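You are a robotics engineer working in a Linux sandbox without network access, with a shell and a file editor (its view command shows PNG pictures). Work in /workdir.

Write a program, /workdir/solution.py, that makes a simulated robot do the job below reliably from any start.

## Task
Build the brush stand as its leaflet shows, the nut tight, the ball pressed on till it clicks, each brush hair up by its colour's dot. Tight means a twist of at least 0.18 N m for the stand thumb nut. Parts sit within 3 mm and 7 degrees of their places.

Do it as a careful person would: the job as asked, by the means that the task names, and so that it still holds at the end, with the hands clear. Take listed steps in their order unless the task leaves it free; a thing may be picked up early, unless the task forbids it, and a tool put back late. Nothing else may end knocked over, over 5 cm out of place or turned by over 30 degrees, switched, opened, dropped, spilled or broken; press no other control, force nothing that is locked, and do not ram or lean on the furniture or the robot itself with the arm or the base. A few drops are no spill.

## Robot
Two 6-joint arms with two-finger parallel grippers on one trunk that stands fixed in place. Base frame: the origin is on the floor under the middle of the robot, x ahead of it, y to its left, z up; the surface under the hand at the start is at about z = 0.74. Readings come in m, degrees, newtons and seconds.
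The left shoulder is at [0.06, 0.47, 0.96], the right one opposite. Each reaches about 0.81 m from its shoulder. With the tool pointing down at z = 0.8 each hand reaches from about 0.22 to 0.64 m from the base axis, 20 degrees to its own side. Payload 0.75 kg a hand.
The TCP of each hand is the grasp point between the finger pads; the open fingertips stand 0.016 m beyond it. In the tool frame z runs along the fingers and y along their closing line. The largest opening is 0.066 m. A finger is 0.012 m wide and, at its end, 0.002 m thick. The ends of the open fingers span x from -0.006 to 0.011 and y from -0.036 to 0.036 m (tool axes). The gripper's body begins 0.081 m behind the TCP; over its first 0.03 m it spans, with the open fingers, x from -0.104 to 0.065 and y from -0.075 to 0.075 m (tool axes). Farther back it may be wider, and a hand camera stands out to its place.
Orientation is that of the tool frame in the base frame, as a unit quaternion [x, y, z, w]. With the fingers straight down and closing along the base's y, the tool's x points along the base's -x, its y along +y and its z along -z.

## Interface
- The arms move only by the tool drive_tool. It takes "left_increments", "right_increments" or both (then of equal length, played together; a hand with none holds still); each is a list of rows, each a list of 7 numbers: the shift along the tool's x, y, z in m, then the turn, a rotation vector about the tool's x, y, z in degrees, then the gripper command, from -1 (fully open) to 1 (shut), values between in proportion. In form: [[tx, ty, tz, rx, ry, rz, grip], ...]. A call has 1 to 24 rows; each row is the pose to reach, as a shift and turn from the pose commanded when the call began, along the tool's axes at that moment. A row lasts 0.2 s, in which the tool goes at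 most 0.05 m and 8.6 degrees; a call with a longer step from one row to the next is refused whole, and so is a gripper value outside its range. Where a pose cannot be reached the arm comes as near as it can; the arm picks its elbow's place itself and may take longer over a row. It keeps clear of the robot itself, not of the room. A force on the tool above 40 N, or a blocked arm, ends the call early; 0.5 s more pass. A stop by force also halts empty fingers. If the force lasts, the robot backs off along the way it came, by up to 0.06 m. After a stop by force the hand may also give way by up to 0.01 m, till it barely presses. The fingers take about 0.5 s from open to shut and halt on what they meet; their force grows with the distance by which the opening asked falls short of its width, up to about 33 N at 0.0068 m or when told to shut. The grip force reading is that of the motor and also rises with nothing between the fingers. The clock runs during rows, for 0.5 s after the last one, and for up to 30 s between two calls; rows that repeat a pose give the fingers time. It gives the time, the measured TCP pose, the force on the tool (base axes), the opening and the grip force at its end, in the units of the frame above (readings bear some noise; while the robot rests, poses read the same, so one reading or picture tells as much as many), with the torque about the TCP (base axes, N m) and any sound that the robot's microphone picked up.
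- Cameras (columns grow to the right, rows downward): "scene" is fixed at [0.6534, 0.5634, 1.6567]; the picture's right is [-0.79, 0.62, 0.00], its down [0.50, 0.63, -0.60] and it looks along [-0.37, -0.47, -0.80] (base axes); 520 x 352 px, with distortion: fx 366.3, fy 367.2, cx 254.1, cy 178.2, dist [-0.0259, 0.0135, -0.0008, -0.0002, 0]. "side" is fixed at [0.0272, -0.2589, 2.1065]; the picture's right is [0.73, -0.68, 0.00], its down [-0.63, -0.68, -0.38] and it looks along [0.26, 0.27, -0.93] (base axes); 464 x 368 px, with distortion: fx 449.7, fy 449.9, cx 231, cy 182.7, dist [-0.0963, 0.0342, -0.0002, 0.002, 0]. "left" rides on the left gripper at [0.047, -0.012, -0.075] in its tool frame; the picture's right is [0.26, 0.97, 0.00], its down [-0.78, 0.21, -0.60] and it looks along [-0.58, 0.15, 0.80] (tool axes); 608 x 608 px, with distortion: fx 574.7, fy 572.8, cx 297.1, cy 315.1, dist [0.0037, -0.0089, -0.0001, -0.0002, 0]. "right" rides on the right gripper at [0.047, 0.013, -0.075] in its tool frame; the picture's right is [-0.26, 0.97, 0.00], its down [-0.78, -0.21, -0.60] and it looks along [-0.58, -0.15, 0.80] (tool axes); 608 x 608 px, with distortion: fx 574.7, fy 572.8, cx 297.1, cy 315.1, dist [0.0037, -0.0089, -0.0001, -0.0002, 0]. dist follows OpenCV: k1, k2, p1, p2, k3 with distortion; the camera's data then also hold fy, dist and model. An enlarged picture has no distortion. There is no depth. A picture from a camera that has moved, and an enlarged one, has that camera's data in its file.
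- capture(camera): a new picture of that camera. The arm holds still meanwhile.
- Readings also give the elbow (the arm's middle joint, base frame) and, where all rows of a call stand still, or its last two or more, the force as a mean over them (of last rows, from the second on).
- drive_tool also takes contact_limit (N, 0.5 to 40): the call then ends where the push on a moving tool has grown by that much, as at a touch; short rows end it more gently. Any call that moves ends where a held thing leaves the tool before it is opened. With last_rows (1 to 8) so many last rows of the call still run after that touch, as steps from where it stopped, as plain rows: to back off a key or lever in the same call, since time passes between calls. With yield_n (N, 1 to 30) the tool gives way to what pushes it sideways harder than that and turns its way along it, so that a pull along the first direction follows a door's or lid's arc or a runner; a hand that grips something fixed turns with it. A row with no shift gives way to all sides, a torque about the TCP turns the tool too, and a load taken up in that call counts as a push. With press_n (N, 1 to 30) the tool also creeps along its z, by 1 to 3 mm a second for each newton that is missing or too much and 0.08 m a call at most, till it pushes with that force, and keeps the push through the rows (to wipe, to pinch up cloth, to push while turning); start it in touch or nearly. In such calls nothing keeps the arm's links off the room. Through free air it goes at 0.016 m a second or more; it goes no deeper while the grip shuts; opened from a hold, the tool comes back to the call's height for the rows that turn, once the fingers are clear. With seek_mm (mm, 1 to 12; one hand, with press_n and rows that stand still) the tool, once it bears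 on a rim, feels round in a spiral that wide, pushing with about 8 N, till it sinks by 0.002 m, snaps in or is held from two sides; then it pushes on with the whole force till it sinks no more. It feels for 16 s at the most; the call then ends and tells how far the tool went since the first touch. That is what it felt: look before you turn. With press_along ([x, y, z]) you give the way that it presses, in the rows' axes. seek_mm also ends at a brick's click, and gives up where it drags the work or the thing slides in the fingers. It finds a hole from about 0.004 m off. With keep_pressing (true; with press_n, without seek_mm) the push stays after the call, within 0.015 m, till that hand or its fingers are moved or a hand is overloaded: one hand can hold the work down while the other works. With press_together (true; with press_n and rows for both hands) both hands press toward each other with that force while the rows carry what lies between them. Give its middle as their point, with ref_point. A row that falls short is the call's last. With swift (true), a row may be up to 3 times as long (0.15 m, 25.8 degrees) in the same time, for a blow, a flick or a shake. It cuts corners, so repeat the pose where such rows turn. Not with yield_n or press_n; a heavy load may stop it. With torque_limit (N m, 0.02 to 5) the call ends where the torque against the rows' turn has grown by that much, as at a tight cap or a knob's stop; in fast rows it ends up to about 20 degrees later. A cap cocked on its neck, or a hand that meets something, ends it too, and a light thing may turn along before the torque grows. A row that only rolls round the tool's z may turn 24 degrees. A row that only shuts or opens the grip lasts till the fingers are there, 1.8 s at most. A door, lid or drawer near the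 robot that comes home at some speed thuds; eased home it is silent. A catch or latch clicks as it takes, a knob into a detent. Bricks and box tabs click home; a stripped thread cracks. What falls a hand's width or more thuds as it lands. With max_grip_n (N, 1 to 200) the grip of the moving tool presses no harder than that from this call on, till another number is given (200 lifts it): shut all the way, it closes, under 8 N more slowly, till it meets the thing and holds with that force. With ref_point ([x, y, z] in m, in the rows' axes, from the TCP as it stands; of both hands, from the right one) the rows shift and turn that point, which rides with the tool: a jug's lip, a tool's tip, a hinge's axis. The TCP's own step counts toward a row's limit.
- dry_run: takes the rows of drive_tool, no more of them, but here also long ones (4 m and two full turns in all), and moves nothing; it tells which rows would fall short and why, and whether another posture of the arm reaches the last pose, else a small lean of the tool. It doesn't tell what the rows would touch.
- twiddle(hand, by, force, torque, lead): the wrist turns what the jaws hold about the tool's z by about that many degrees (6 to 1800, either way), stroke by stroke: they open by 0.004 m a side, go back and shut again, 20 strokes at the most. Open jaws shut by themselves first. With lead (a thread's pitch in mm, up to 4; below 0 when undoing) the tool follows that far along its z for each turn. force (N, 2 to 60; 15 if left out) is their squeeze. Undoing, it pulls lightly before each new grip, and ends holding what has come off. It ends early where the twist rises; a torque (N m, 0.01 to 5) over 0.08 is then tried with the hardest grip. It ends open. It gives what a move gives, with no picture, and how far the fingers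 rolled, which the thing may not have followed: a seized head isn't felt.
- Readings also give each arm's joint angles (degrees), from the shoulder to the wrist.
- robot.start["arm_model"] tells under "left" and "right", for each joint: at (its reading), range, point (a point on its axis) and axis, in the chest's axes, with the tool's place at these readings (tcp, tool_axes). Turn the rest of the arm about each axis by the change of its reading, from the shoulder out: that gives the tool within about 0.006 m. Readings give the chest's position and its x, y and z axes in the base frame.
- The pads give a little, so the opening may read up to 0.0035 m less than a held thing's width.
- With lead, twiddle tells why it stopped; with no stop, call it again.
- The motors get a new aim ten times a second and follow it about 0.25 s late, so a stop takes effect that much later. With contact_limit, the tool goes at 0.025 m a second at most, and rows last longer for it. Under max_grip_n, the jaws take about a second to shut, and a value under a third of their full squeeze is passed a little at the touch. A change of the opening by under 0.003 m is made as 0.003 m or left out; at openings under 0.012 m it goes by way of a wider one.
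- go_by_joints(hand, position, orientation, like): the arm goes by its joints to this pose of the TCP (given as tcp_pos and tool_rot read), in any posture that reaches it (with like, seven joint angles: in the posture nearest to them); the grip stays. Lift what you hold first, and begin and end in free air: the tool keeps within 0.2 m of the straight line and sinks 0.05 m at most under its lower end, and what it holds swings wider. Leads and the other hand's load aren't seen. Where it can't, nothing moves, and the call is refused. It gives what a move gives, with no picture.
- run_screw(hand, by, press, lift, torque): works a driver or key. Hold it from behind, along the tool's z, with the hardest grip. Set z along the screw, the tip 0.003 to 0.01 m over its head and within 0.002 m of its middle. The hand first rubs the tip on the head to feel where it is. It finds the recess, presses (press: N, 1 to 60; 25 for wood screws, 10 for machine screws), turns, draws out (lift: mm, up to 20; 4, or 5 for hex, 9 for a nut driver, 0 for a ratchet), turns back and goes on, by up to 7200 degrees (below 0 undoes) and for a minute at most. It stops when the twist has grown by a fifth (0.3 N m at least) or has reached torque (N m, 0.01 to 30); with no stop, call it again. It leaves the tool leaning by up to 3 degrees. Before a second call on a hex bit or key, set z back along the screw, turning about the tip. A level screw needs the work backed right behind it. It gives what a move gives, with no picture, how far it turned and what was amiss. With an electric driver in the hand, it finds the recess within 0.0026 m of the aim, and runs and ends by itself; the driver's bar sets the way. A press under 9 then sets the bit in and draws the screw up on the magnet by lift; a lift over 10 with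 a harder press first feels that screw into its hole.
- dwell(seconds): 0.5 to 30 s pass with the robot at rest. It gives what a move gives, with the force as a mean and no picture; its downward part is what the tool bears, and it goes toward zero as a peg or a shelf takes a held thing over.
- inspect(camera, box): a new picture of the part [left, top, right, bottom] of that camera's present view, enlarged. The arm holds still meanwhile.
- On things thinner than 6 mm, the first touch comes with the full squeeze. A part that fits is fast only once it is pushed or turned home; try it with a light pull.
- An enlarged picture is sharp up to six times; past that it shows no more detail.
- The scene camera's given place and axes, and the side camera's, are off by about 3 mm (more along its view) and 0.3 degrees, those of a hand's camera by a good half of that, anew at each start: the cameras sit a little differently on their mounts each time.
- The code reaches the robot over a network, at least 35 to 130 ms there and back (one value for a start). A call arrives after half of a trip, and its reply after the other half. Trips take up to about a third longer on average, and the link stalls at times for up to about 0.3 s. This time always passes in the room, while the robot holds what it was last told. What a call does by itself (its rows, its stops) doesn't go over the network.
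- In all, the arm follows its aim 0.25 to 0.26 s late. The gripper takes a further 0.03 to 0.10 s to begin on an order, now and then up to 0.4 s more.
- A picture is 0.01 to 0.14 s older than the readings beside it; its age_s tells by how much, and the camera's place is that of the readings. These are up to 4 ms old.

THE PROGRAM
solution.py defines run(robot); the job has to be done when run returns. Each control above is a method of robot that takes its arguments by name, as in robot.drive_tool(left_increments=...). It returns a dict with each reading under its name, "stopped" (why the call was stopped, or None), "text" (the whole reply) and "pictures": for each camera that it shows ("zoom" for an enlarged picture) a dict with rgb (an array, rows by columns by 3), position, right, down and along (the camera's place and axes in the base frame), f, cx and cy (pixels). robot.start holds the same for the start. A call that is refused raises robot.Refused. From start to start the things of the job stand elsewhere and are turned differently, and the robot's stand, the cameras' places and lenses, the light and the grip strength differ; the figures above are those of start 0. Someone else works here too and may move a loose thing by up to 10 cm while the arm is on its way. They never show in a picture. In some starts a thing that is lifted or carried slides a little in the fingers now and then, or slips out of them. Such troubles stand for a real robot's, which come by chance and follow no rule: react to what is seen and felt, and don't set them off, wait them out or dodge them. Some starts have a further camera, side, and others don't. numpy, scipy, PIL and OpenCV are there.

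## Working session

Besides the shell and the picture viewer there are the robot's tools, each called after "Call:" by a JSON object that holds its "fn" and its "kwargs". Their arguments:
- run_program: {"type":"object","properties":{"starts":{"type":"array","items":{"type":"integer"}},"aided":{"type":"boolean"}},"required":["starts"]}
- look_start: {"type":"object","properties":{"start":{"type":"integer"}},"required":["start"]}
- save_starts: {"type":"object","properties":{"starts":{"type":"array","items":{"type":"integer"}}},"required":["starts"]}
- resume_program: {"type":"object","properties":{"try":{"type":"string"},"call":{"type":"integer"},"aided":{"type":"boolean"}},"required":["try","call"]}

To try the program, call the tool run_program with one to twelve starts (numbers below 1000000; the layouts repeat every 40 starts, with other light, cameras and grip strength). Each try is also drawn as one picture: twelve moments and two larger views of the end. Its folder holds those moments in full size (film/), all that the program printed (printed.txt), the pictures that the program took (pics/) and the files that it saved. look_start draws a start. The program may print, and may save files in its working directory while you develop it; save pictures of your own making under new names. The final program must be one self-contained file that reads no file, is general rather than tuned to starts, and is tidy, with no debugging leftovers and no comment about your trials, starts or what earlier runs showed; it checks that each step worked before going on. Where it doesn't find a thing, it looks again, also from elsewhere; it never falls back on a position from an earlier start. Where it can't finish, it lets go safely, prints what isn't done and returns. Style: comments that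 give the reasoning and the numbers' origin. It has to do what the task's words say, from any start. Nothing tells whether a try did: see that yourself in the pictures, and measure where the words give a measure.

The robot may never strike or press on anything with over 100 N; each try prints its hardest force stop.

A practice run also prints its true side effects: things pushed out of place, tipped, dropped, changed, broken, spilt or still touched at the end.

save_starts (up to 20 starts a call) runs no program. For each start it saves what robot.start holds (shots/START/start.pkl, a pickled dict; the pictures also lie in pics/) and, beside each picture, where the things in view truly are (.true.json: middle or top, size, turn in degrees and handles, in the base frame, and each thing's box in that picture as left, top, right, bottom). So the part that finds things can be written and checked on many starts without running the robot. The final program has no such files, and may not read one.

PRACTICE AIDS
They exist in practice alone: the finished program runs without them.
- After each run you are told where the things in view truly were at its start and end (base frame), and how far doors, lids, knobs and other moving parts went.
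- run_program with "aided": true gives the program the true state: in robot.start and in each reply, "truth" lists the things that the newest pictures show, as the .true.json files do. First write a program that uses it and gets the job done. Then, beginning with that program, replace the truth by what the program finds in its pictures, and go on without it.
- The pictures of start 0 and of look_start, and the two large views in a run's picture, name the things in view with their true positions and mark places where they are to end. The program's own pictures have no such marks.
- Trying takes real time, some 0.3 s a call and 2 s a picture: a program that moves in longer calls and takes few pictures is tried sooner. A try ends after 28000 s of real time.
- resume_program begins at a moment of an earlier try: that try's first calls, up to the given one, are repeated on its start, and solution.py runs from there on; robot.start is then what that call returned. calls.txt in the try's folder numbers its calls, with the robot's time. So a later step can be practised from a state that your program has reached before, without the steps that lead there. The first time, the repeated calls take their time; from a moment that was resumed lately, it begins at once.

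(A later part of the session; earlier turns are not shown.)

```bash
cd /workdir; cp solution_v2.py solution.py; cat src/a_geometry.py src/b_kinematics.py src/e_arm.py
```

```text
"""Build the brush stand from its kit.

Dish, short sleeve, socket disc, long sleeve, guide disc, washer and thumb nut go onto the foot's rod in
that order. Then the nut is tightened, the ball is pressed on and each brush is set by the dot of its colour.

The arms' readings are out by millimetres and degrees, while the parts fit within a millimetre or two. So the
shapes of the parts are fitted to their edges in the hands' pictures, and the same fits correct the readings.
Each move is checked by eye or by touch; after any trouble the hands get clear and the step begins anew.
"""

import collections
import contextlib
import functools
import itertools
import math

import cv2
import numpy as np
from scipy.linalg import block_diag
from scipy.ndimage import gaussian_filter
from scipy.optimize import least_squares
from scipy.spatial.distance import cdist
from scipy.spatial.transform import Rotation

MM = 0.001
DEG = math.pi / 180
X, Y, Z = np.eye(3)


# ---------------------------------------------------------------------------
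# Poses (4 x 4 matrices; metres and radians throughout)
# ---------------------------------------------------------------------------

def first(items):
    return items[0]


def norm(vector):
    return float(np.linalg.norm(vector))


def unit(vectors):
    return vectors / np.maximum(np.linalg.norm(vectors, axis=-1, keepdims=True), 1e-12)


def wrap(angle, period=2 * math.pi):
    return (angle + period / 2) % period - period / 2


def heading(vector):
    return math.atan2(vector[1], vector[0])


def level(azimuth):
    return np.array([math.cos(azimuth), math.sin(azimuth), 0.0])


def between(a, b):
    return math.atan2(norm(np.cross(a, b)), float(np.dot(a, b)))


def turn(vector):
    return cv2.Rodrigues(np.array(vector, float))[0]


def turn_vector(rotation):
    return Rotation.from_matrix(rotation[:3, :3]).as_rotvec()


def swing(a, b):
    """The smallest rotation that takes direction a to direction b."""
    axis = np.cross(a, b)
    if norm(axis) < 1e-9:
        axis = np.cross(a, X if abs(a[0]) < 0.9 else Y)
    return turn(unit(axis) * between(a, b))


def pose(rotation=None, position=(0, 0, 0)):
    result = np.eye(4)
    if rotation is not None:
        result[:3, :3] = rotation
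    result[:3, 3] = position
    return result


def inverse(frame):
    return pose(frame[:3, :3].T, -frame[:3, :3].T @ frame[:3, 3])


def apply(frame, points):
    return np.asarray(points, float) @ frame[:3, :3].T + frame[:3, 3]


def shifted(frame, shift):
    return pose(frame[:3, :3], frame[:3, 3] + shift)


def nudged(frame, step):
    """The frame shifted by step[:3] and turned about its own origin by step[3:]."""
    return pose(turn(step[3:]) @ frame[:3, :3], frame[:3, 3] + step[:3])


def difference(a, b):
    """The step for which nudged(b, step) is a."""
    return np.r_[a[:3, 3] - b[:3, 3], turn_vector(a[:3, :3] @ b[:3, :3].T)]


def grid(sides, step):
    """Points that fill a level rectangle about the origin, indexed by x and y."""
    xs, ys = (step * np.arange(-(side / 2 // step), side / 2 // step + 1) for side in sides)
    return np.stack(np.broadcast_arrays(xs[:, None], ys[None], 0.0), -1)


def tool_axes(azimuth, tilt, roll=0.0):
    """Fingers down, then raised by tilt towards azimuth; the camera is on the near side."""
    return turn(azimuth * Z) @ turn(-tilt * Y) @ np.diag([-1.0, 1.0, -1.0]) @ turn(roll * Z)


# ---------------------------------------------------------------------------
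# The arm's kinematics, about its shoulder (lengths and ranges: arm_model)
# ---------------------------------------------------------------------------

UPPER_ARM = np.array([0.05955, 0.0, 0.3])
FOREARM = 0.3
HAND = 0.1997
WIDEST = 0.066
FINGER_TIP = 16 * MM
FINGER_MIDDLE = 2.7 * MM
# The stretched arm spans 0.606 m; the last 5 mm are left for corrections.
LONGEST_SPAN = 0.601
# The joints' ranges, less the degree by which commands lead. The shoulder sags a degree beyond its command.
# The elbow is kept 10 degrees from straight, where it might fold the wrong way.
LOWEST = np.array([-174, -101, 21, -174, -104, -174]) * DEG
HIGHEST = np.array([174, 71, 175, 174, 125, 174]) * DEG


def about_z(angle):
    c, s = math.cos(angle), math.sin(angle)
    return np.array([[c, -s, 0.0], [s, c, 0.0], [0.0, 0.0, 1.0]])


def about_y(angle):
    c, s = math.cos(angle), math.sin(angle)
    return np.array([[c, 0.0, s], [0.0, 1.0, 0.0], [-s, 0.0, c]])


def links(joints):
    """The tool's pose, the elbow, the wrist and the six joint axes."""
    waist = about_z(joints[0])
    upper = waist @ about_y(joints[1])
    fore = upper @ about_y(joints[2]) @ about_z(joints[3])
    hand = fore @ about_y(joints[4]) @ about_z(joints[5])
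    elbow = upper @ UPPER_ARM
    wrist = elbow + FOREARM * fore[:, 2]
    axes = np.array([Z, waist[:, 1], waist[:, 1], fore[:, 2], fore[:, 1], hand[:, 2]])
    return pose(hand, wrist + HAND * hand[:, 2]), elbow, wrist, axes


def postures(tool):
    """The two elbow-up postures that put the tool at this pose, if it is within reach."""
    x, y, z = tool[:3, 3] - HAND * tool[:3, 2]
    out = math.hypot(x, y)
    span = math.hypot(out, z)
    if span > LONGEST_SPAN or out < 0.07:
        return []
    upper, crook = math.hypot(UPPER_ARM[0], UPPER_ARM[2]), math.atan2(UPPER_ARM[0], UPPER_ARM[2])
    bend = math.acos((span ** 2 - upper ** 2 - FOREARM ** 2) / (2 * upper * FOREARM))
    waist = math.atan2(y, x)
    shoulder = math.atan2(out, z) - math.atan2(FOREARM * math.sin(bend), upper + FOREARM * math.cos(bend)) - crook
    elbow = bend + crook
    rest = (about_z(waist) @ about_y(shoulder + elbow)).T @ tool[:3, :3]
    roll, pitch = math.atan2(rest[1, 2], rest[0, 2]), math.acos(max(-1.0, min(1.0, rest[2, 2])))
    spin = math.atan2(rest[2, 1], -rest[2, 0])
    return np.array([[waist, shoulder, elbow, roll, pitch, spin],
                     [waist, shoulder, elbow, wrap(roll + math.pi), -pitch, wrap(spin + math.pi)]])


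def spare(path):
    """The least angle that is left to a joint's stop."""
    return np.minimum(path - LOWEST, HIGHEST - path).min()


def bent(joints, like):
    """The same posture with the wrist bent by at least 10 degrees, to the side that it has in like."""
    sense = math.copysign(1, like[4])
    return np.r_[joints[:4], sense * max(sense * joints[4], 10 * DEG), joints[5]]


def sparing_wrist(corners):
    """A way through these postures on which only the wrist's pitch moves while the wrist is nearly straight.

    The robot is given poses, and there these don't tell how the forearm is to roll.
    """
    way = [corners[0]]
    for a, b in zip(corners, corners[1:]):
        crossing = [bent(a + (b - a) * a[4] / (a[4] - b[4]), end) for end in (a, b)] if a[4] * b[4] < 0 else []
        for joints in (bent(a, a), *crossing, bent(b, b), b):
            if not np.array_equal(joints, way[-1]):
                way.append(joints)
    return way


def gravity_torques(joints, push=0.0):
    """What the links' weight puts on each joint, in N m, while the fingertips push down with that force.

    The masses are those usual for an arm of this size.
    """
    tool, elbow, wrist, axes = links(joints)
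    weights = np.r_[9.81 * np.array([0.0, 0.79, 0.32, 0.41, 0.115, 0.59]), -push]
    middles = np.array([0 * elbow, 0.69 * elbow, elbow + 0.35 * (wrist - elbow), elbow + 0.84 * (wrist - elbow),
                        *apply(tool, [(0, 0, -0.153), (-0.024, 0, -0.078), (FINGER_MIDDLE, 0, FINGER_TIP)])])
    pivots = np.array([0 * elbow, 0 * elbow, elbow, wrist, wrist, wrist])
    levers = np.array([weights[k:] @ (middles[k:] - pivots[k]) for k in range(6)])
    return axes[:, 1] * levers[:, 0] - axes[:, 0] * levers[:, 1]


# ---------------------------------------------------------------------------
# One arm: where it truly is, and moving it there without touching anything
# ---------------------------------------------------------------------------

# How far the readings may be out, as standard deviations: six joint zeros, the
# shoulder's place (3) and lean (2), the camera's place (3) and turn (3) on the hand.
ERROR_SIZES = np.r_[[0.4 * DEG] * 3, [2 * DEG] * 3, [4 * MM] * 3, [0.5 * DEG] * 2, [1.5 * MM] * 3, [0.15 * DEG] * 3]
# A joint rests off its command by a sag per N m of weight, and stops short of
# it by a friction band (both from commands against readings in free air).
SAG = np.array([0, 0.165, 0.1, 0.75, 0.3, 0.7]) * DEG
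BAND = np.array([0.08, 0.3, 0.3, 0.16, 0.19, 0.18]) * DEG
BAND_PER_LOAD = np.array([0, 0.065, 0.03, 0, 0, 0]) * DEG


class Trouble(Exception):
    """A step did not work; it may be tried again."""


@functools.lru_cache(maxsize=None)
def hand_balls(opening_mm, sign):
    """The hand as balls (x, y, z, radius) in the tool's frame, from pictures of it by the other hand."""
    balls = [(x, y, -86, 17) for x in (-11, 7) for y in range(-64, 65, 16)]
    balls += [(0, 0, -115, 36), (0, 0, -150, 32), (0, 0, -180, 32), (0, 0, -205, 32)]
    balls += [(-38, 0, -114, 15), (-68, 0, -120, 28), (-90, 0, -112, 28)]
    balls += [(35, -8 * sign, -90, 9), (54, -13 * sign, -82, 14)]
    balls += [(x, sense * (opening_mm / 2 + 14), -64, 14) for x in (-13, 3, 19) for sense in (-1, 1)]
    balls = list(np.array(balls) * MM)
    for sense, height in itertools.product((-1, 1), (16, 13, 9, 5, 0, -5, -11, -17, -24, -31, -39, -47, -55)):
        corners = finger_corners(opening_mm * MM, sense, height * MM)
        for start, end in zip(corners, np.roll(corners, 1, axis=0)):
            count = math.ceil(norm(end - start) / (7 * MM))
            balls += [(*point, 0) for point in np.linspace(start, end, count, endpoint=False)]
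    return np.array(balls)


def gap(balls, things):
    """The least distance from these balls to those things."""
    least = 1.0
    for thing in things:
        local = (balls[:, :3] - thing.frame[:3, 3]) @ thing.frame[:3, :3]
        near = ((local - thing.shape.middle) ** 2).sum(1) < (thing.shape.size + balls[:, 3] + min(least, 0.03)) ** 2
        if near.any():
            least = min(least, (thing.shape.distance(local[near]) - balls[near, 3]).min())
    return least


class Arm:
    def __init__(self, robot, side, obstacles):
        self.robot, self.side, self.obstacles = robot, side, obstacles
        self.sign = 1 if side == "left" else -1
        self.senses = np.array([-self.sign, 1, 1, -self.sign, 1, -self.sign])
        start = robot.start
        self.shoulder = np.round(np.add(start["chest position"], start["arm_model"][side]["point"][1]), 3)
        self.set_errors(np.zeros(len(ERROR_SIZES)))
        self.heard_snap = False
        self.read(start)
        self.mount = inverse(self.reported) @ camera_pose(start["pictures"][side])
        self.mount_doubt = 4 * MM
        self.gains = np.ones(3)
        self.other = None
        self.grip = -1.0
        self.load, self.in_hand = None, None
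        self.command, self.aim, self.trend = self.joints, self.joints, np.zeros(6)
        self.command_known = False
        self.unlucky = []

    # -- where the arm is

    def read(self, reply):
        self.reported = pose(Rotation.from_quat(reply[f"{self.side}_tool_rot"]).as_matrix(),
                             reply[f"{self.side}_tcp_pos"])
        self.joints = np.delete(reply[f"{self.side}_joint angles"], 2) * DEG * self.senses
        self.opening = reply[f"{self.side}_grip_width"]
        self.twist = reply[f"{self.side}_moment"][2]
        self.heard_snap |= "snap" in str(reply.get("heard"))

    def set_errors(self, errors):
        self.errors = errors
        self.base = pose(turn([*errors[9:11], 0]), self.shoulder + errors[6:9])

    def nominal(self, joints):
        return shifted(links(joints)[0], self.shoulder)

    def forward(self, joints):
        return self.base @ links(joints + self.errors[:6])[0]

    def corrected(self, reported, joints):
        """The true pose for a reported one; the pose reading is finer than the joints'."""
        return self.forward(joints) @ inverse(self.nominal(joints)) @ reported

    @property
    def tool(self):
        return self.corrected(self.reported, self.joints)

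    @property
    def true_mount(self):
        return nudged(self.mount, self.errors[11:])

    # -- planning

    def solutions(self, tool):
        return [read for joints in postures(inverse(self.base) @ tool) if spare(read := joints - self.errors[:6]) > 0]

    def reach(self, tool, near=None):
        """The posture for a pose, nearest to near or else least twisted; None if there is none."""
        near = np.zeros(6) if near is None else near
        return min(self.solutions(tool), key=lambda joints: abs(joints - near).sum(), default=None)

    def straight(self, joints, goal, step=5 * MM):
        """Postures along the straight way from these joints to a pose; None if the arm can't follow it."""
        start = self.forward(joints)
        move = difference(goal, start)
        count = max(1, math.ceil(max(norm(move[:3]), 0.1 * norm(move[3:])) / step))
        path = [joints]
        for k in range(1, count + 1):
            path.append(self.reach(nudged(start, move * k / count), path[-1]))
            # A jump means that the wrist flips or passes its straight, singular posture.
            if path[-1] is None or abs(path[-1] - path[-2]).max() > 4 * DEG + 1.2 * DEG * step / MM:
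                return None
        return path[1:]

    def arc(self, joints, centre, angle):
        """Postures that turn the tool about the upright through centre, as far as the arm can follow."""
        start, path = self.forward(joints), [joints]
        for part in np.linspace(0, angle, math.ceil(abs(angle) / (6 * DEG)) + 1)[1:]:
            step = self.straight(path[-1], pose(about_z(part), centre) @ shifted(start, -centre), 15 * MM)
            if step is None:
                break
            path += step
        return path[1:]

    def looking(self, target, distance, azimuth, tilt, roll=0.0, row=-0.22):
        """The pose that shows the target in the upper part of the picture, clear of the fingers."""
        rotation = tool_axes(azimuth, tilt, roll)
        return pose(rotation, target - rotation @ apply(self.mount, distance * unit(np.array([0, row, 1.0]))))

    def balls(self, joints, opening=None, carried=None):
        """The arm beyond its plinth, the hand and what it carries (a shape and its pose in the hand) as balls."""
        tool, elbow, wrist, _ = links(joints + self.errors[:6])
        hand = hand_balls(round((self.opening if opening is None else opening) / MM), self.sign)
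        if carried:
            hand = np.vstack([hand, np.pad(apply(carried[1], carried[0].skin), ((0, 0), (0, 1)))])
        limbs = np.vstack([np.linspace(0.6 * elbow, elbow, 3), np.linspace(elbow, wrist, 10)])
        points = apply(self.base, np.vstack([apply(tool, hand[:, :3]), limbs]))
        return np.c_[points, np.r_[hand[:, 3], [0.045] * 3, [0.032] * 10]]

    def bulk(self, joints):
        return Thing(f"{self.side} arm", Cluster(self.balls(joints, carried=self.carried)), np.eye(4))

    def surroundings(self):
        """All that the arm must keep off, the other arm included."""
        return self.obstacles() + [self.other.bulk(self.other.joints)]

    @property
    def carried(self):
        return (self.load.shape, self.in_hand) if self.load else None

    def route(self, goal):
        """Corners of a free way to a posture; None if none is found.

        The direct way is tried first, then ways with the shoulder raised. Failing these, two trees
        grow from the ends into open air till they meet: straight up and back, then by chance steps.
        """
        def room(joints):
            return gap(self.balls(joints, carried=self.carried), things)

        @functools.lru_cache(maxsize=None)
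        def clear(a, b):
            a, b = np.array(a), np.array(b)
            count = 2 + int(abs(b - a) @ (0.6, 0.6, 0.45, 0.2, 0.22, 0.12) / 0.015)
            for joints in np.linspace(a, b, count)[np.argsort(np.arange(count) % 5, kind="stable")]:
                # Lagging joints stray by a centimetre, so keep 2 cm, but less where an end is that tight.
                place = self.forward(joints)[:3, 3]
                if room(joints) < min(0.02, *(there - MM + 0.15 * norm(place - end) for end, there in ends)):
                    return False
            return True

        def free(*corners):
            return all(clear(tuple(a), tuple(b)) for a, b in itertools.pairwise(sparing_wrist(corners)))

        def node(path):
            return min(room(path[-1]), 0.04) + 0.1 * min(self.forward(path[-1])[2, 3] - TABLE, 0.35), path

        def trunks(end):
            yield 0, [end]
            for direction in (Z, -self.forward(end)[:3, 2]):
                path = [end]
                for _ in range(10):
                    step = self.straight(path[-1], shifted(self.forward(path[-1]), 14 * MM * direction), 15 * MM)
                    if not step or room(step[-1]) < min(room(end) - MM, 8 * MM):
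                        break
                    yield node(path := path + step)

        def branch(tree):
            return max(tree, key=lambda item: item[0] + chance.normal(0, 0.01))[1]

        things, start, chance = self.surroundings(), self.joints, np.random.default_rng(0)
        ends = [(self.forward(end)[:3, 3], min(room(end), max(room(bent(end, end)), 5 * MM))) for end in (start, goal)]
        lifts = np.pad([(0, 0), (-7, 0), (-14, 8), (-22, 4), (-38, 18)], ((0, 0), (1, 3))) * DEG
        for a, b in sorted(itertools.product(range(5), repeat=2), key=sum):
            if free(*(way := [start, *np.clip([start + lifts[a], goal + lifts[b]], LOWEST, HIGHEST), goal])):
                return sparing_wrist(way)[1:]
        trees = list(trunks(start)), list(trunks(goal))
        for _, tree in itertools.product(range(500), trees):
            path = branch(tree)
            step = chance.uniform(0.1, 1) * chance.normal(lifts[1], np.array([12, 10, 15, 25, 20, 30]) * DEG)
            if free(path[-1], joints := np.clip(path[-1] + step, LOWEST, HIGHEST)):
                tree.append(node(path + [joints]))
                early, late = (branch(side) for side in trees)
                if free(early[-1], late[-1]):
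                    rest, way = early + late[::-1], [start]
                    while len(rest) > 1:
                        rest = next(rest[k:] for k in range(len(rest) - 1, 0, -1) if k == 1 or free(rest[0], rest[k]))
                        way.append(rest[0])
                    return sparing_wrist(way)[1:]
        return None

    # -- moving

    def jump(self, goal):
        """Go to a near posture by the joints. Unlike rows, this needs no knowledge of the last command."""
        joints = goal - SAG * gravity_torques(goal)
        tool = self.nominal(joints)
        self.check(joints, self.robot.go_by_joints(
            hand=self.side, position=tool[:3, 3].tolist(), orientation=Rotation.from_matrix(tool[:3, :3]).as_quat().tolist(),
            like=np.insert(joints * self.senses / DEG, 2, 0).tolist()))
        self.aim, self.command_known = goal, True

    def check(self, command, reply):
        """Take in a move's reply. If it stopped, fell short or took another posture, the command is unknown."""
        self.read(reply)
        self.command = command
        if reply["stopped"] or "out of reach" in reply["text"] or abs(self.joints - command).max() > 20 * DEG:
            self.command, self.aim, self.command_known = self.joints, self.joints, False
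            raise Trouble(reply["stopped"] or f"the {self.side} arm did not get there")

    def follow(self, path, pace=1.0, rest=2, push=0.0, **options):
        """Drive through these postures, leading each joint by its sag and friction.

        push is a force with which the fingertips are to bear down.
        """
        commands = [self.command]
        for joints in path:
            step = joints - self.aim
            self.trend = np.where(abs(step) > 0.02 * DEG, np.sign(step), self.trend)
            self.aim = joints
            load = gravity_torques(joints, push)
            goal = joints - SAG * load + self.trend * (BAND + BAND_PER_LOAD * abs(load))
            commands += self.rows_between(commands[-1], goal, pace)
        self.send(commands[1:] + commands[-1:] * rest, **options)

    def rows_between(self, start, goal, pace):
        """A joint move cut into rows that keep under a row's 0.05 m and 8.6 degrees."""
        count = 1
        while True:
            rows = np.linspace(start, goal, count + 1)
            poses = [self.nominal(joints) for joints in rows]
            steps = np.linalg.norm(np.reshape([difference(a, b) for a, b in zip(poses, poses[1:])], (-1, 2, 3)), axis=2)
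            excess = max(*steps.max(0) / (0.04, 8 * DEG), abs(goal - start).max() / count / (14 * DEG)) / pace
            if excess <= 1:
                return list(rows[1:])
            count = math.ceil(count * excess)

    def send(self, commands, **options):
        for begin in range(0, len(commands), 24):
            batch = commands[begin:begin + 24]
            back = inverse(self.nominal(self.command))
            steps = [back @ self.nominal(joints) for joints in batch]
            rows = [[*step[:3, 3].tolist(), *(turn_vector(step) / DEG).tolist(), self.grip] for step in steps]
            self.check(batch[-1], self.robot.drive_tool(**{f"{self.side}_increments": rows}, **options))

    def travel(self, goal):
        """Go to a posture through free air. Rows can't bend the wrist through straight, so that is left to a jump."""
        if not self.command_known:
            self.jump(self.joints)
        corners = [] if np.allclose(goal, self.aim) else self.route(goal)
        if corners is None:
            raise Trouble(f"no free way for the {self.side} arm")
        for _, (corner, *rest) in itertools.groupby(corners, key=lambda joints: joints[4] > 0):
            if corner[4] * self.aim[4] < 0:
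                self.jump(corner)
            self.follow([corner, *rest], pace=0.8)
            self.check_lag()

    def slide(self, goal, step=5 * MM, **options):
        """Go straight to a pose, a step to a row."""
        path = self.straight(self.aim, goal, step)
        if path is None:
            raise Trouble(f"the {self.side} arm can't go straight there")
        self.follow(path, **options)
        self.check_lag()

    def check_lag(self):
        """In free air the tool comes to within 7 mm of its aim."""
        if norm(difference(self.tool, self.aimed)[:3]) > 14 * MM:
            raise Trouble(f"something holds the {self.side} arm back")

    @property
    def aimed(self):
        return self.forward(self.aim)

    def move_to(self, goal, step=5 * MM, **options):
        """Slide to a pose, allowing for the amount by which the tool now misses its aim."""
        self.slide(nudged(goal, difference(self.aimed, self.tool)), step, **options)

    def move_by(self, shift, step=5 * MM, **options):
        self.slide(shifted(self.aimed, shift), step, **options)

    def home_in(self, goal, tolerance):
        """Bring the load to a pose from above.

        Each arrival scatters by half a millimetre, and friction spoils small corrections.
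        So it arrives anew, always from the same side, until one arrival is good.
        """
        aim = goal @ inverse(self.in_hand)
        run_up = 12 * MM * Z + 4 * MM * np.cross(Z, unit(goal[:3, 3] - self.shoulder))
        for attempt in range(1, 11):
            self.slide(shifted(aim, run_up), 7 * MM, rest=0)
            self.slide(aim, 3 * MM, rest=0)
            here = self.tool @ self.in_hand
            miss = difference(goal, here)
            if max(norm(miss[:2]) / tolerance, abs(miss[2]) / (2.5 * MM), norm(miss[3:]) / (1.5 * DEG)) < 0.4 + 0.07 * attempt:
                return
            aim = nudged(here, miss * max(1 / attempt, 0.4)) @ inverse(here) @ aim

    def wiggle(self, radius):
        """Once round a small level circle, which frees the joints' friction and a part on a chamfer."""
        ring = [shifted(self.aimed, shift) for shift in circle(0 * Z, radius, 8)[0]]
        self.follow([joints for goal in ring if (joints := self.reach(goal, self.aim)) is not None] + [self.aim])

    def park(self):
        """Draw back in front of the own shoulder, out of the other arm's way."""
        self.travel(self.reach(pose(tool_axes(0, 0), self.shoulder + (0.2, 0, 0.12))))

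    def open(self, width=WIDEST):
        grip = float(max(1 - 2 * width / WIDEST, -1))
        if grip != self.grip:
            self.grip = grip
            self.send([self.command] * 2)

    def shut(self):
        self.grip = 1.0
        self.send([self.command] * 4)

    def holds(self, part):
        """Whether the shut fingers stand as wide as the part; their pads give by up to 3.5 mm."""
        return self.grip == 1 and -4.5 * MM < self.opening - part.width < 1.5 * MM

    # -- looking

    def look(self):
        return View(self.robot.capture(camera=self.side)["pictures"][self.side], self)

    def look_closely(self, point, radius):
        """An enlarged picture of a ball of this radius about the point."""
        picture = self.robot.start["pictures"][self.side]
        width = picture["rgb"].shape[1]
        local = apply(inverse(self.tool @ self.true_mount), point)
        scale = picture["f"] / max(local[2], 0.02)
        # Six times is as much as the camera resolves.
        half = int(np.clip(radius * scale, width / 12, width / 2))
        x, y = np.clip(local[:2] * scale + (picture["cx"], picture["cy"]), half, width - half).astype(int).tolist()
        reply = self.robot.inspect(camera=self.side, box=[x - half, y - half, x + half, y + half])
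        return View(reply["pictures"]["zoom"], self)
```

```bash
cd /workdir; cat src/h_planning.py src/f_kit.py
```

```text
# ---------------------------------------------------------------------------
# Choosing an arm and a grip that suit both ends of a move
# ---------------------------------------------------------------------------

# The pads pinch a part's axis 6 mm behind the fingertips.
PINCH = 6 * MM
# From this far back along the fingers the camera sees a part above the fingertips.
BACK_OFF = 45 * MM

# slant is the angle in degrees between the fingers and the part's axis, and floor the
# height in the part of the fingertips' lower corner. In a shallow grip that corner
# stays 1.3 mm inside the part's outline, so that one lying flat can be taken.
# Only the ball can be held with a roll, the pads not square to its axis.
Grip = collections.namedtuple("Grip", "slant floor shallow roll", defaults=[0])


@functools.lru_cache(maxsize=50000)
def holding(part, azimuth, grip):
    """The tool's pose in the frame of a part that it holds from this azimuth."""
    sine, cosine = abs(math.sin(grip.slant * DEG)), abs(math.cos(grip.slant * DEG))
    depth, floor = PINCH, grip.floor
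    if grip.shallow and part.slender:
        depth = (np.interp(floor, *part.shape.profile.T[::-1]) - 1.3 * MM - 5.6 * MM * cosine) / max(sine, 0.5)
    elif grip.shallow and abs(grip.slant) < 70:
        floor = max(floor, 1.3 * MM)
    pinch = pose(tool_axes(azimuth * DEG, grip.slant * DEG, grip.roll * DEG), (floor + depth * cosine + 5.6 * MM * sine) * Z)
    return pinch @ pose(position=(-FINGER_MIDDLE, 0, depth - FINGER_TIP))


def grip_of(in_hand):
    """The azimuth and grip nearest to how a part sits in the hand."""
    tool = inverse(in_hand)
    sense = 1 if np.cross(tool[:3, 2], tool[:3, 1])[2] > 0 else -1
    if abs(tool[2, 1]) < 0.15:
        azimuth, roll = heading(tool[:, 1]) - math.pi / 2, 0
    else:
        azimuth, roll = heading(sense * tool[:, 2]), math.atan(-tool[2, 1] / tool[2, 0])
    slant = math.atan2(tool[:3, 2] @ level(azimuth), -tool[2, 2])
    height = apply(tool, (FINGER_MIDDLE, 0, FINGER_TIP - PINCH))[2]
    floor = height - PINCH * abs(math.cos(slant)) - 5.6 * MM * abs(math.sin(slant))
    return azimuth / DEG, Grip(slant / DEG, floor, True, roll / DEG)


def between_pads(held, askew=False):
    """A pose in the hand, once the pads have drawn the axis into the plane between them; if askew, only the middle."""
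    pinch = apply(inverse(held), (FINGER_MIDDLE, 0, FINGER_TIP - PINCH)) * Z
    rotation = swing(held[:3, 2], held[:3, 2] * (1, askew, 1)) @ held[:3, :3]
    return pose(rotation, apply(held, pinch) * (1, 0, 1)) @ pose(position=-pinch)


def behind(tool, distance):
    return tool @ pose(position=-distance * Z)


def strain(path):
    """How unfit postures are for fine work: near full stretch or a joint's stop, wrist nearly straight or much twisted."""
    path = np.array(path)
    return (np.interp(path[:, 2].min() / DEG, (24, 34, 60), (7, 1.3, 0)) + np.interp(spare(path) / DEG, (0, 4.7), (7, 0))
            + np.interp(abs(path[:, 4]).min() / DEG, (0, 10, 25), (12.5, 1.5, 0))
            + 0.15 * abs(path[:, 3]).max() + 0.1 * abs(path[:, 5]).max())


class Stance:
    """A posture that holds a part at rest, with the ways from there upward and back along the fingers."""

    def __init__(self, arm, part, frame, azimuth, grip, hold, joints, lift, things):
        self.arm, self.part, self.frame, self.azimuth, self.grip = arm, part, frame, azimuth, grip
        self.hold, self.joints, self.lift, self.things = hold, joints, lift, things
        # What has gone wrong once is better tried in another way.
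        self.strain = strain([joints]) + 2 * sum(abs(joints - other).max() < 12 * DEG for other in arm.unlucky)
        self.in_hole = part.slender and frame[2, 2] > 0.9
        self.above = self.behind = self.opening = None

    def crowding(self):
        """The cost of these ways, with the best opening of the fingers; infinite if there is no room.

        It is worked out only when asked for, and sets the ways' ends and the opening.
        """
        arm, tool = self.arm, self.frame @ self.hold
        # In a shallow grip the fingertips are meant to touch the ground.
        margin = -0.8 * MM if self.grip.shallow else 1 * MM
        # Only the fingers may come close to anything, and only to the ground and to a stand that they work at.
        close = [thing for thing in self.things
                 if isinstance(thing.shape, Slab) or thing.close and norm((thing.frame - self.frame)[:2, 3]) < 0.05]
        strangers, itself = [thing for thing in self.things if thing not in close], Thing("itself", self.part.shape, self.frame)
        # A second thing between the fingers would trap the hand.
        throat = np.array([(*apply(tool, -depth * MM * Z), 8 * MM) for depth in range(15, 70, 10)])
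        if gap(arm.balls(self.joints, self.part.width), self.things) < margin or gap(throat, strangers) < 0:
            return math.inf
        up, back = (arm.straight(self.joints, goal, 15 * MM) for goal in (shifted(tool, self.lift * Z), behind(tool, BACK_OFF)))
        if not (up and back):
            return math.inf
        self.above, self.behind, path = up[-1], back[-1], [self.joints, *back, *up]
        firm = [thing for thing in self.things if thing.close]
        least, tightest = math.inf, 4.5 * MM if self.in_hole else margin + 1 * MM
        for play, cost in ((14 * MM, 0), (7 * MM, 0.7)):
            room = 12 * MM
            for joints in path:
                balls = arm.balls(joints, self.part.width + play)
                room = min(room, gap(balls, strangers), gap(balls[balls[:, 3] > 0], firm) - 3 * MM)
                if room < tightest or gap(balls, [*close, itself]) < margin:
                    break
            else:
                if (cost := cost + 3 * (1 - room / (12 * MM))) < least:
                    least, self.opening = cost, self.part.width + play
            if least <= 0.7:
                break
        extra = strain(path) - strain(path[:1])
        # A standing brush has enough other ways to be choosy.
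        return least + extra if self.strain + extra < (6 if self.in_hole else 13) else math.inf

    def needs(self, part, frame):
        """Whether the arm needs the room that a part would take in this pose."""
        things = [Thing(part.name, part.shape, frame)]
        return any(gap(self.arm.balls(joints, self.opening), things) < 12 * MM for joints in (self.joints, self.above, self.behind))


@contextlib.contextmanager
def wary_of(stance):
    """The stance counts as unlucky unless what is done with it comes to its end."""
    stance.arm.unlucky.append(stance.joints)
    yield
    stance.arm.unlucky.pop()


def headroom(part, frame, things):
    """How far above this pose a part is clear, by 3 mm, of the post or hole that it stands on or in."""
    tops = ground(frame[:3, 3] + grid((18 * MM, 18 * MM), 3 * MM), things)[..., 2]
    return max(tops.max() - apply(frame, part.shape.skin)[:, 2].min(), 0) + 3 * MM


def stances(arms, part, frames, grips):
    """All stances within reach for a part in one of these poses, the fingers level or pointing down."""
    found, things = [], [thing for thing in arms[0].obstacles() if thing is not part]
    for frame in frames:
        lift = max(headroom(part, frame, things) + 14 * MM, 30 * MM)
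        for grip, azimuth in itertools.product(grips, range(0, 360, 10)):
            tool = frame @ (hold := holding(part, azimuth, grip))
            if tool[2, 2] < 0.05:
                found += [Stance(arm, part, frame, azimuth, grip, hold, joints, lift, things)
                          for arm in arms for joints in arm.solutions(tool) if spare(joints) > 1 * DEG]
    return found


def last_resort(arms, part):
    """A stance in which the very fingertips get hold of a small part, bred from chance ones; or None.

    The pads may come askew, for they turn the part square as they shut. Both
    they and the part reach at least 2.5 mm beyond the point that is pinched.
    """
    def judged(arm, spin, values):
        azimuth, tilt, roll, across, depth, height = values = np.clip(values, least, most)
        rotation = tool_axes(heading(part.middle - arm.shoulder) + azimuth * DEG, tilt * DEG, (spin + roll) * DEG)
        tool = (pose(rotation, apply(part.frame, height * Z))
                @ pose(position=(across * MM - FINGER_MIDDLE, 0, depth * MM - FINGER_TIP)))
        askew = 0 if part.shape.smooth else abs(rotation[:, 1] @ part.axis)
        if askew > 0.7 or (joints := arm.reach(tool)) is None or spare(joints) < 1 * DEG:
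            return []
        hold, balls = inverse(part.frame) @ tool, arm.balls(joints, part.width + 7 * MM)
        stance = Stance(arm, part, part.frame, *grip_of(inverse(hold)), hold, joints, 30 * MM, things)
        crowding = max(0, 3 - 3 * gap(balls, things) / MM) + max(0, 3 - gap(balls, strangers) / (4 * MM))
        return [(stance.strain + crowding + 12 * askew + 0.4 * (abs(across) - depth), stance, spin, values)]

    things = [thing for thing in arms[0].obstacles() if thing is not part]
    strangers, chance = [thing for thing in things if not thing.close], np.random.default_rng(0)
    low, high = (part.shape.middle[2],) * 2 if part.shape.smooth else (2.5 * MM, part.shape.height - 2.5 * MM)
    least, most = np.array([(-70, -20, -25, -3.5, 2.5, low), (70, 80, 25, 3.5, 6, high)])
    found = [item for arm, spin in itertools.product(arms, (0, 180))
             for values in chance.uniform(least, most, (4000, 6)) for item in judged(arm, spin, values)]
    for spread in (0.08, 0.06, 0.04, 0.03, 0.02, 0.01):
        found += [item for _, stance, spin, values in sorted(found, key=first)[:40] * 15
                  for item in judged(stance.arm, spin, chance.normal(values, spread * (most - least)))]
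    return next((stance for _, stance, _, _ in sorted(found, key=first) if stance.crowding < math.inf), None)


def best_move(starts, ends):
    """The best two stances, one of each, that have the same grip; None if there are none."""
    pairs, alike = [], collections.defaultdict(list)
    for end in ends:
        alike[end.arm, end.grip].append(end)
    for start in starts:
        # A shallow grip holds a brush only weakly, and one that stands has no need of it.
        for end in () if start.in_hole and start.grip.shallow else alike[start.arm, start.grip]:
            if not start.part.keyed or (start.azimuth - end.azimuth) % 90 == 0:
                effort = 0.5 * start.strain + end.strain + 0.1 * abs(start.joints - end.joints).sum()
                pairs.append((effort + 0.03 * abs(end.grip.slant - end.part.slants[0]), start, end))
    least, best = math.inf, None
    for cost, start, end in sorted(pairs, key=first):
        if cost < least and cost + end.crowding < least and cost + end.crowding + start.crowding < least:
            least, best = cost + end.crowding + start.crowding, (start, end)
    return best


def vantage(arm, points, screens, wish, avoid=()):
    """A posture from which the camera sees these points past the screens.

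    wish gives the cost of a direction of view, and avoid is room to be left free.
    """
    target, options, things = np.mean(points, axis=0), [], [*arm.surroundings(), *avoid]
    for distance, azimuth, tilt in itertools.product((0.17, 0.22, 0.28, 0.36), range(-75, 76, 15), (-15, 0, 15, 30, 42)):
        tool = arm.looking(target, distance, heading(target - arm.shoulder) + azimuth * DEG, tilt * DEG)
        if (joints := arm.reach(tool)) is not None and strain([joints]) < 4:
            eye = (tool @ arm.mount)[:3, 3]
            hidden = np.mean([gap(np.pad(np.linspace(point, eye, 60)[4:], ((0, 0), (0, 1))), screens) < 2 * MM for point in points])
            options.append((wish(unit(target - eye)) + 3 * (distance + hidden) + 0.05 * abs(joints - arm.joints).sum(), joints))
    roomy = (joints for _, joints in sorted(options, key=first) if gap(arm.balls(joints), things) > 20 * MM)
    for joints in itertools.islice(roomy, 4):
        if arm.route(joints) is not None:
            return joints
    raise Trouble(f"the {arm.side} arm has nowhere to look from")
# ---------------------------------------------------------------------------
# The kit. Sizes are in mm, measured in enlarged pictures from several sides.
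# ---------------------------------------------------------------------------

TABLE = 0.740
TABLE_EDGE = 0.18
MAT = TABLE + 12 * MM
TIGHT = 0.18
ROD_TOP = 146 * MM
POST_SHOULDER = 115 * MM
HOLE_RING = 40 * MM
# The sockets' floor is 3 mm above the underside of their disc, which sits at 44 mm.
SOCKET_FLOOR = 47 * MM
# A rack's holes narrow this far above the board. A brush put back may rest on that step, leaning by up to 8 degrees.
RACK_STEP = 7 * MM
BOARD_SIDES = (0.32, 0.80)
BOARD_GREY = np.array([128.0, 135.0, 133.0])
# The leaflet is an A3 tent card whose face leans back by 35 degrees.
LEAFLET_SIDES = (0.297, 0.42)
LEAFLET_LEAN = 35 * DEG

# The dots, anticlockwise from above as on the leaflet.
COLOURS = ("white", "black", "purple", "blue", "green", "yellow", "orange", "red")
# A paint is: hue and its spread (degrees), least and most saturation, least and most value.
PAINTS = {
    "white": (0, 180, 0.0, 0.14, 0.64, 2.0),
    "black": (0, 180, 0.0, 0.50, 0.0, 0.35),
    "purple": (270, 22, 0.35, 1.0, 0.15, 2.0),
    "blue": (222, 22, 0.40, 1.0, 0.15, 2.0),
    "green": (125, 30, 0.35, 1.0, 0.15, 2.0),
    "yellow": (52, 11, 0.58, 1.0, 0.35, 2.0),
    "orange": (26, 12, 0.66, 1.0, 0.45, 2.0),
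    "red": (0, 12, 0.50, 1.0, 0.28, 2.0),
    "brown": (22, 11, 0.22, 0.64, 0.12, 0.62),
    "brass": (45, 14, 0.45, 1.0, 0.20, 2.0),
    "wood": (48, 26, 0.16, 0.60, 0.45, 2.0),
    "grey": (0, 180, 0.0, 0.16, 0.3, 2.0),
}


class Part(Thing):
    """A loose part.

    width is its diameter where it is gripped, and floor the height in it down
    to which the fingertips go. slants are the angles between the fingers and
    its axis at which it can be fitted, best first. rests are the leans of its
    axis at which it comes to rest. drop is how far above its seat it is let go.
    A reversible part fits either way up, and a keyed one has a square hole.
    """

    def __init__(self, name, shape, paint, width, floor, slants, rests=(0,), drop=0, reversible=False, keyed=False):
        super().__init__(name, shape, paint=paint)
        self.width, self.floor, self.drop = width * MM, floor * MM, drop * MM
        self.slants, self.rests = slants, np.array(rests) * DEG
        self.reversible, self.keyed = reversible, keyed
        self.coat = shape.skin
        self.seat = None
        self.guesses, self.last_seen = [], None
        self.taken = self.fitted = False
        self.doubtful = True

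    def either_way(self):
        """Its pose and, if it is reversible, the same with the other end taken as its top."""
        return [self.frame] + [self.frame @ self.shape.turned_over] * self.reversible


def foot_shape():
    # The white dot is a mere outline and the rim is rounded, so neither gives a clear edge.
    dots = station_circles(65 * MM, 14.2 * MM, 6.9 * MM, 24)[1:]
    post = [line(a, b, 24) for a, b in zip(square(5 * MM, 14 * MM), square(5 * MM, POST_SHOULDER))]
    return Turned([(0, 0), (76, 0), (76, 14), (4.9, 14), (4.9, 115), (2.9, 118), (2.9, 145), (2, 146), (0, 146)],
                  dots + post, slice(5, None))


def hubbed(rim, height, marks=()):
    """A dish or disc round the hub that they all have, with its square hole."""
    profile = [(5, 0), *rim, (12.5, rim[-1][1]), (12.5, height), (5, height)]
    return Turned(profile, square_edges(5.25 * MM, height * MM) + list(marks), slice(1, -1))


def tube(outer, inner, height):
    return Turned([(inner, 0), (outer, 0), (outer, height), (inner, height)])


def ball_shape():
    """It is turned in six bands, and can rest on each; its hole is in the flat one."""
    marks = [circle(0 * Z, 7 * MM, 30), circle(0 * Z, 4.3 * MM, 20), circle(1.2 * MM * Z, 3.2 * MM, 20)]
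    shape = Turned([(0, 9), (3.2, 9), (3.2, 1.2), (4.3, 0), (7, 0), (10.5, 4), (12, 10), (10.5, 16), (6.5, 20.5), (0, 22)],
                   marks, smooth=True)
    shape.middle = 10 * MM * Z
    return shape


def brush_shape(ferrule):
    """All handles swell alike over their length, which ends where the ferrule begins."""
    handle = [(radius, share * ferrule) for radius, share in
              ((2.2, 0.003), (3.25, 0.25), (4.4, 0.5), (4.8, 0.62), (5.0, 0.76), (4.85, 0.86), (4.45, 0.93), (3.8, 1))]
    ends = [circle(0 * Z, 1.9 * MM, 14), circle(ferrule * MM * Z, 3.8 * MM, 20)]
    return Turned([(0, 0), *handle, (3.7, 175), (0, 190)], ends, slice(0, 9), rims=False)


def furniture():
    """The table, and the robot's own deck."""
    return [Thing("table", Slab((1.0, 1.6, 0.1)), pose(position=(TABLE_EDGE + 0.5, 0, TABLE - 0.05)), close=True),
            Thing("deck", Block((0.35, 1.25, 0.05)), pose(position=(-0.01, 0, 0.808)))]


def robot_margins():
    """The deck and the arms' plinths with the 25 mm by which the robot keeps clear of them."""
    plinth = Turned([(0, 0), (90, 0), (90, 160), (0, 160)])
    return [Thing("deck's margin", Block((0.4, 1.3, 0.1)), pose(position=(-0.01, 0, 0.808))),
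            *(Thing("plinth", plinth, pose(position=(0.06, y, 0.83))) for y in (0.47, -0.47))]


def board_fixtures(board):
    """The board, given the middle of its top, and what is fixed on it."""
    blocks = [("far rack", (30, 210, 35), (30, -255)), ("near rack", (30, 210, 35), (-60, -255)),
              ("washer's rest", (32, 7, 8), (-110, 45)), ("peg", (14, 14, 12), (45, 135))]
    things = [Thing(name, Block(np.array(sides) * MM), board @ pose(position=np.r_[place, sides[2] / 2] * MM), paint="wood")
              for name, sides, place in blocks]
    return things + [Thing("board", Slab((*BOARD_SIDES, 0.04)), shifted(board, -0.02 * Z), close=True)]


def rack_hole_shape():
    return Turned([(4.5, 34), (6, 34), (6, 35), (4.5, 35)], [circle(35 * MM * Z, 3.8 * MM, 40)], slice(0))


def rack_holes(board):
    return apply(board, [(x * MM, (-255 + 55 * k) * MM, 0) for x in (30, -60) for k in (-1.5, -0.5, 0.5, 1.5)])


def in_rack(part, frame):
    return part.slender and frame[2, 2] > 0.98 and frame[2, 3] < MAT + 20 * MM


def stack_parts():
    """What goes on the post, in the leaflet's order, each seated on the one before."""
    nut = Turned([(3.35, 0.65), (4, 0), (7.5, 0), (7.5, 4), (12, 4), (13, 5), (13, 13), (12, 14), (3.35, 14)])
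    parts = [
        Part("drip dish", hubbed([(54, 0), (56, 8), (53.5, 8), (51, 3)], 16),
             "white", 25, 5.5, (50, 55, 45), keyed=True),
        Part("short sleeve", tube(11.5, 7.55, 14), "black", 23, 3, (48, 55, 42), (0, 90, 35), reversible=True),
        Part("socket disc", hubbed([(50, 0), (50, 11)], 23, station_circles(HOLE_RING, 11 * MM, 5.15 * MM)),
             "wood", 25, 13.5, (32, 25, 40, 50), keyed=True),
        Part("long sleeve", tube(11.5, 7.55, 34), "black", 23, 16, (25, 15, 35, 45, 55), (0, 90, 35), reversible=True),
        Part("guide disc", hubbed([(50, 0), (50, 5.2), (49.3, 6)], 18, station_circles(HOLE_RING, 6 * MM, 5.7 * MM)),
             "brown", 25, 8.5, (25, 15, 35, 45, 55), keyed=True),
        Part("washer", tube(11, 3.5, 3), "red", 22, -1, (10, 18, 26, 35), drop=2.2, reversible=True),
        Part("thumb nut", nut, "brass", 26, 2, (18, 26, 35, 45), (0, 42, 90, 180), drop=5.6),
        Part("ball", ball_shape(), "brown", 24, 3, (10, 18, 26, 35, 45), (0, 49, 76, 104, 132, 167), drop=2),
    ]
    height = 14 * MM
    for part in parts:
        part.seat = pose(position=height * Z)
        height += part.shape.height
    # The ball does not reach the nut, for its hole is only 9 mm deep.
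    parts[-1].seat = pose(position=(ROD_TOP - 9 * MM) * Z)
    return parts


def brush_parts():
    ferrules = dict(white=137, black=134.5, purple=142, blue=145.5, green=139.5, yellow=144, orange=148, red=151.5)
    brushes = [Part(f"{colour} brush", brush_shape(ferrules[colour]), colour, 10, 108, (45, 35, 55, 65, 78, 88),
                    (0, 89), drop=2) for colour in COLOURS]
    for index, brush in enumerate(brushes):
        brush.seat = pose(position=station(index, HOLE_RING, SOCKET_FLOOR))
        brush.coat = brush.coat[brush.coat[:, 2] < (ferrules[COLOURS[index]] + 1) * MM]
    return brushes
```

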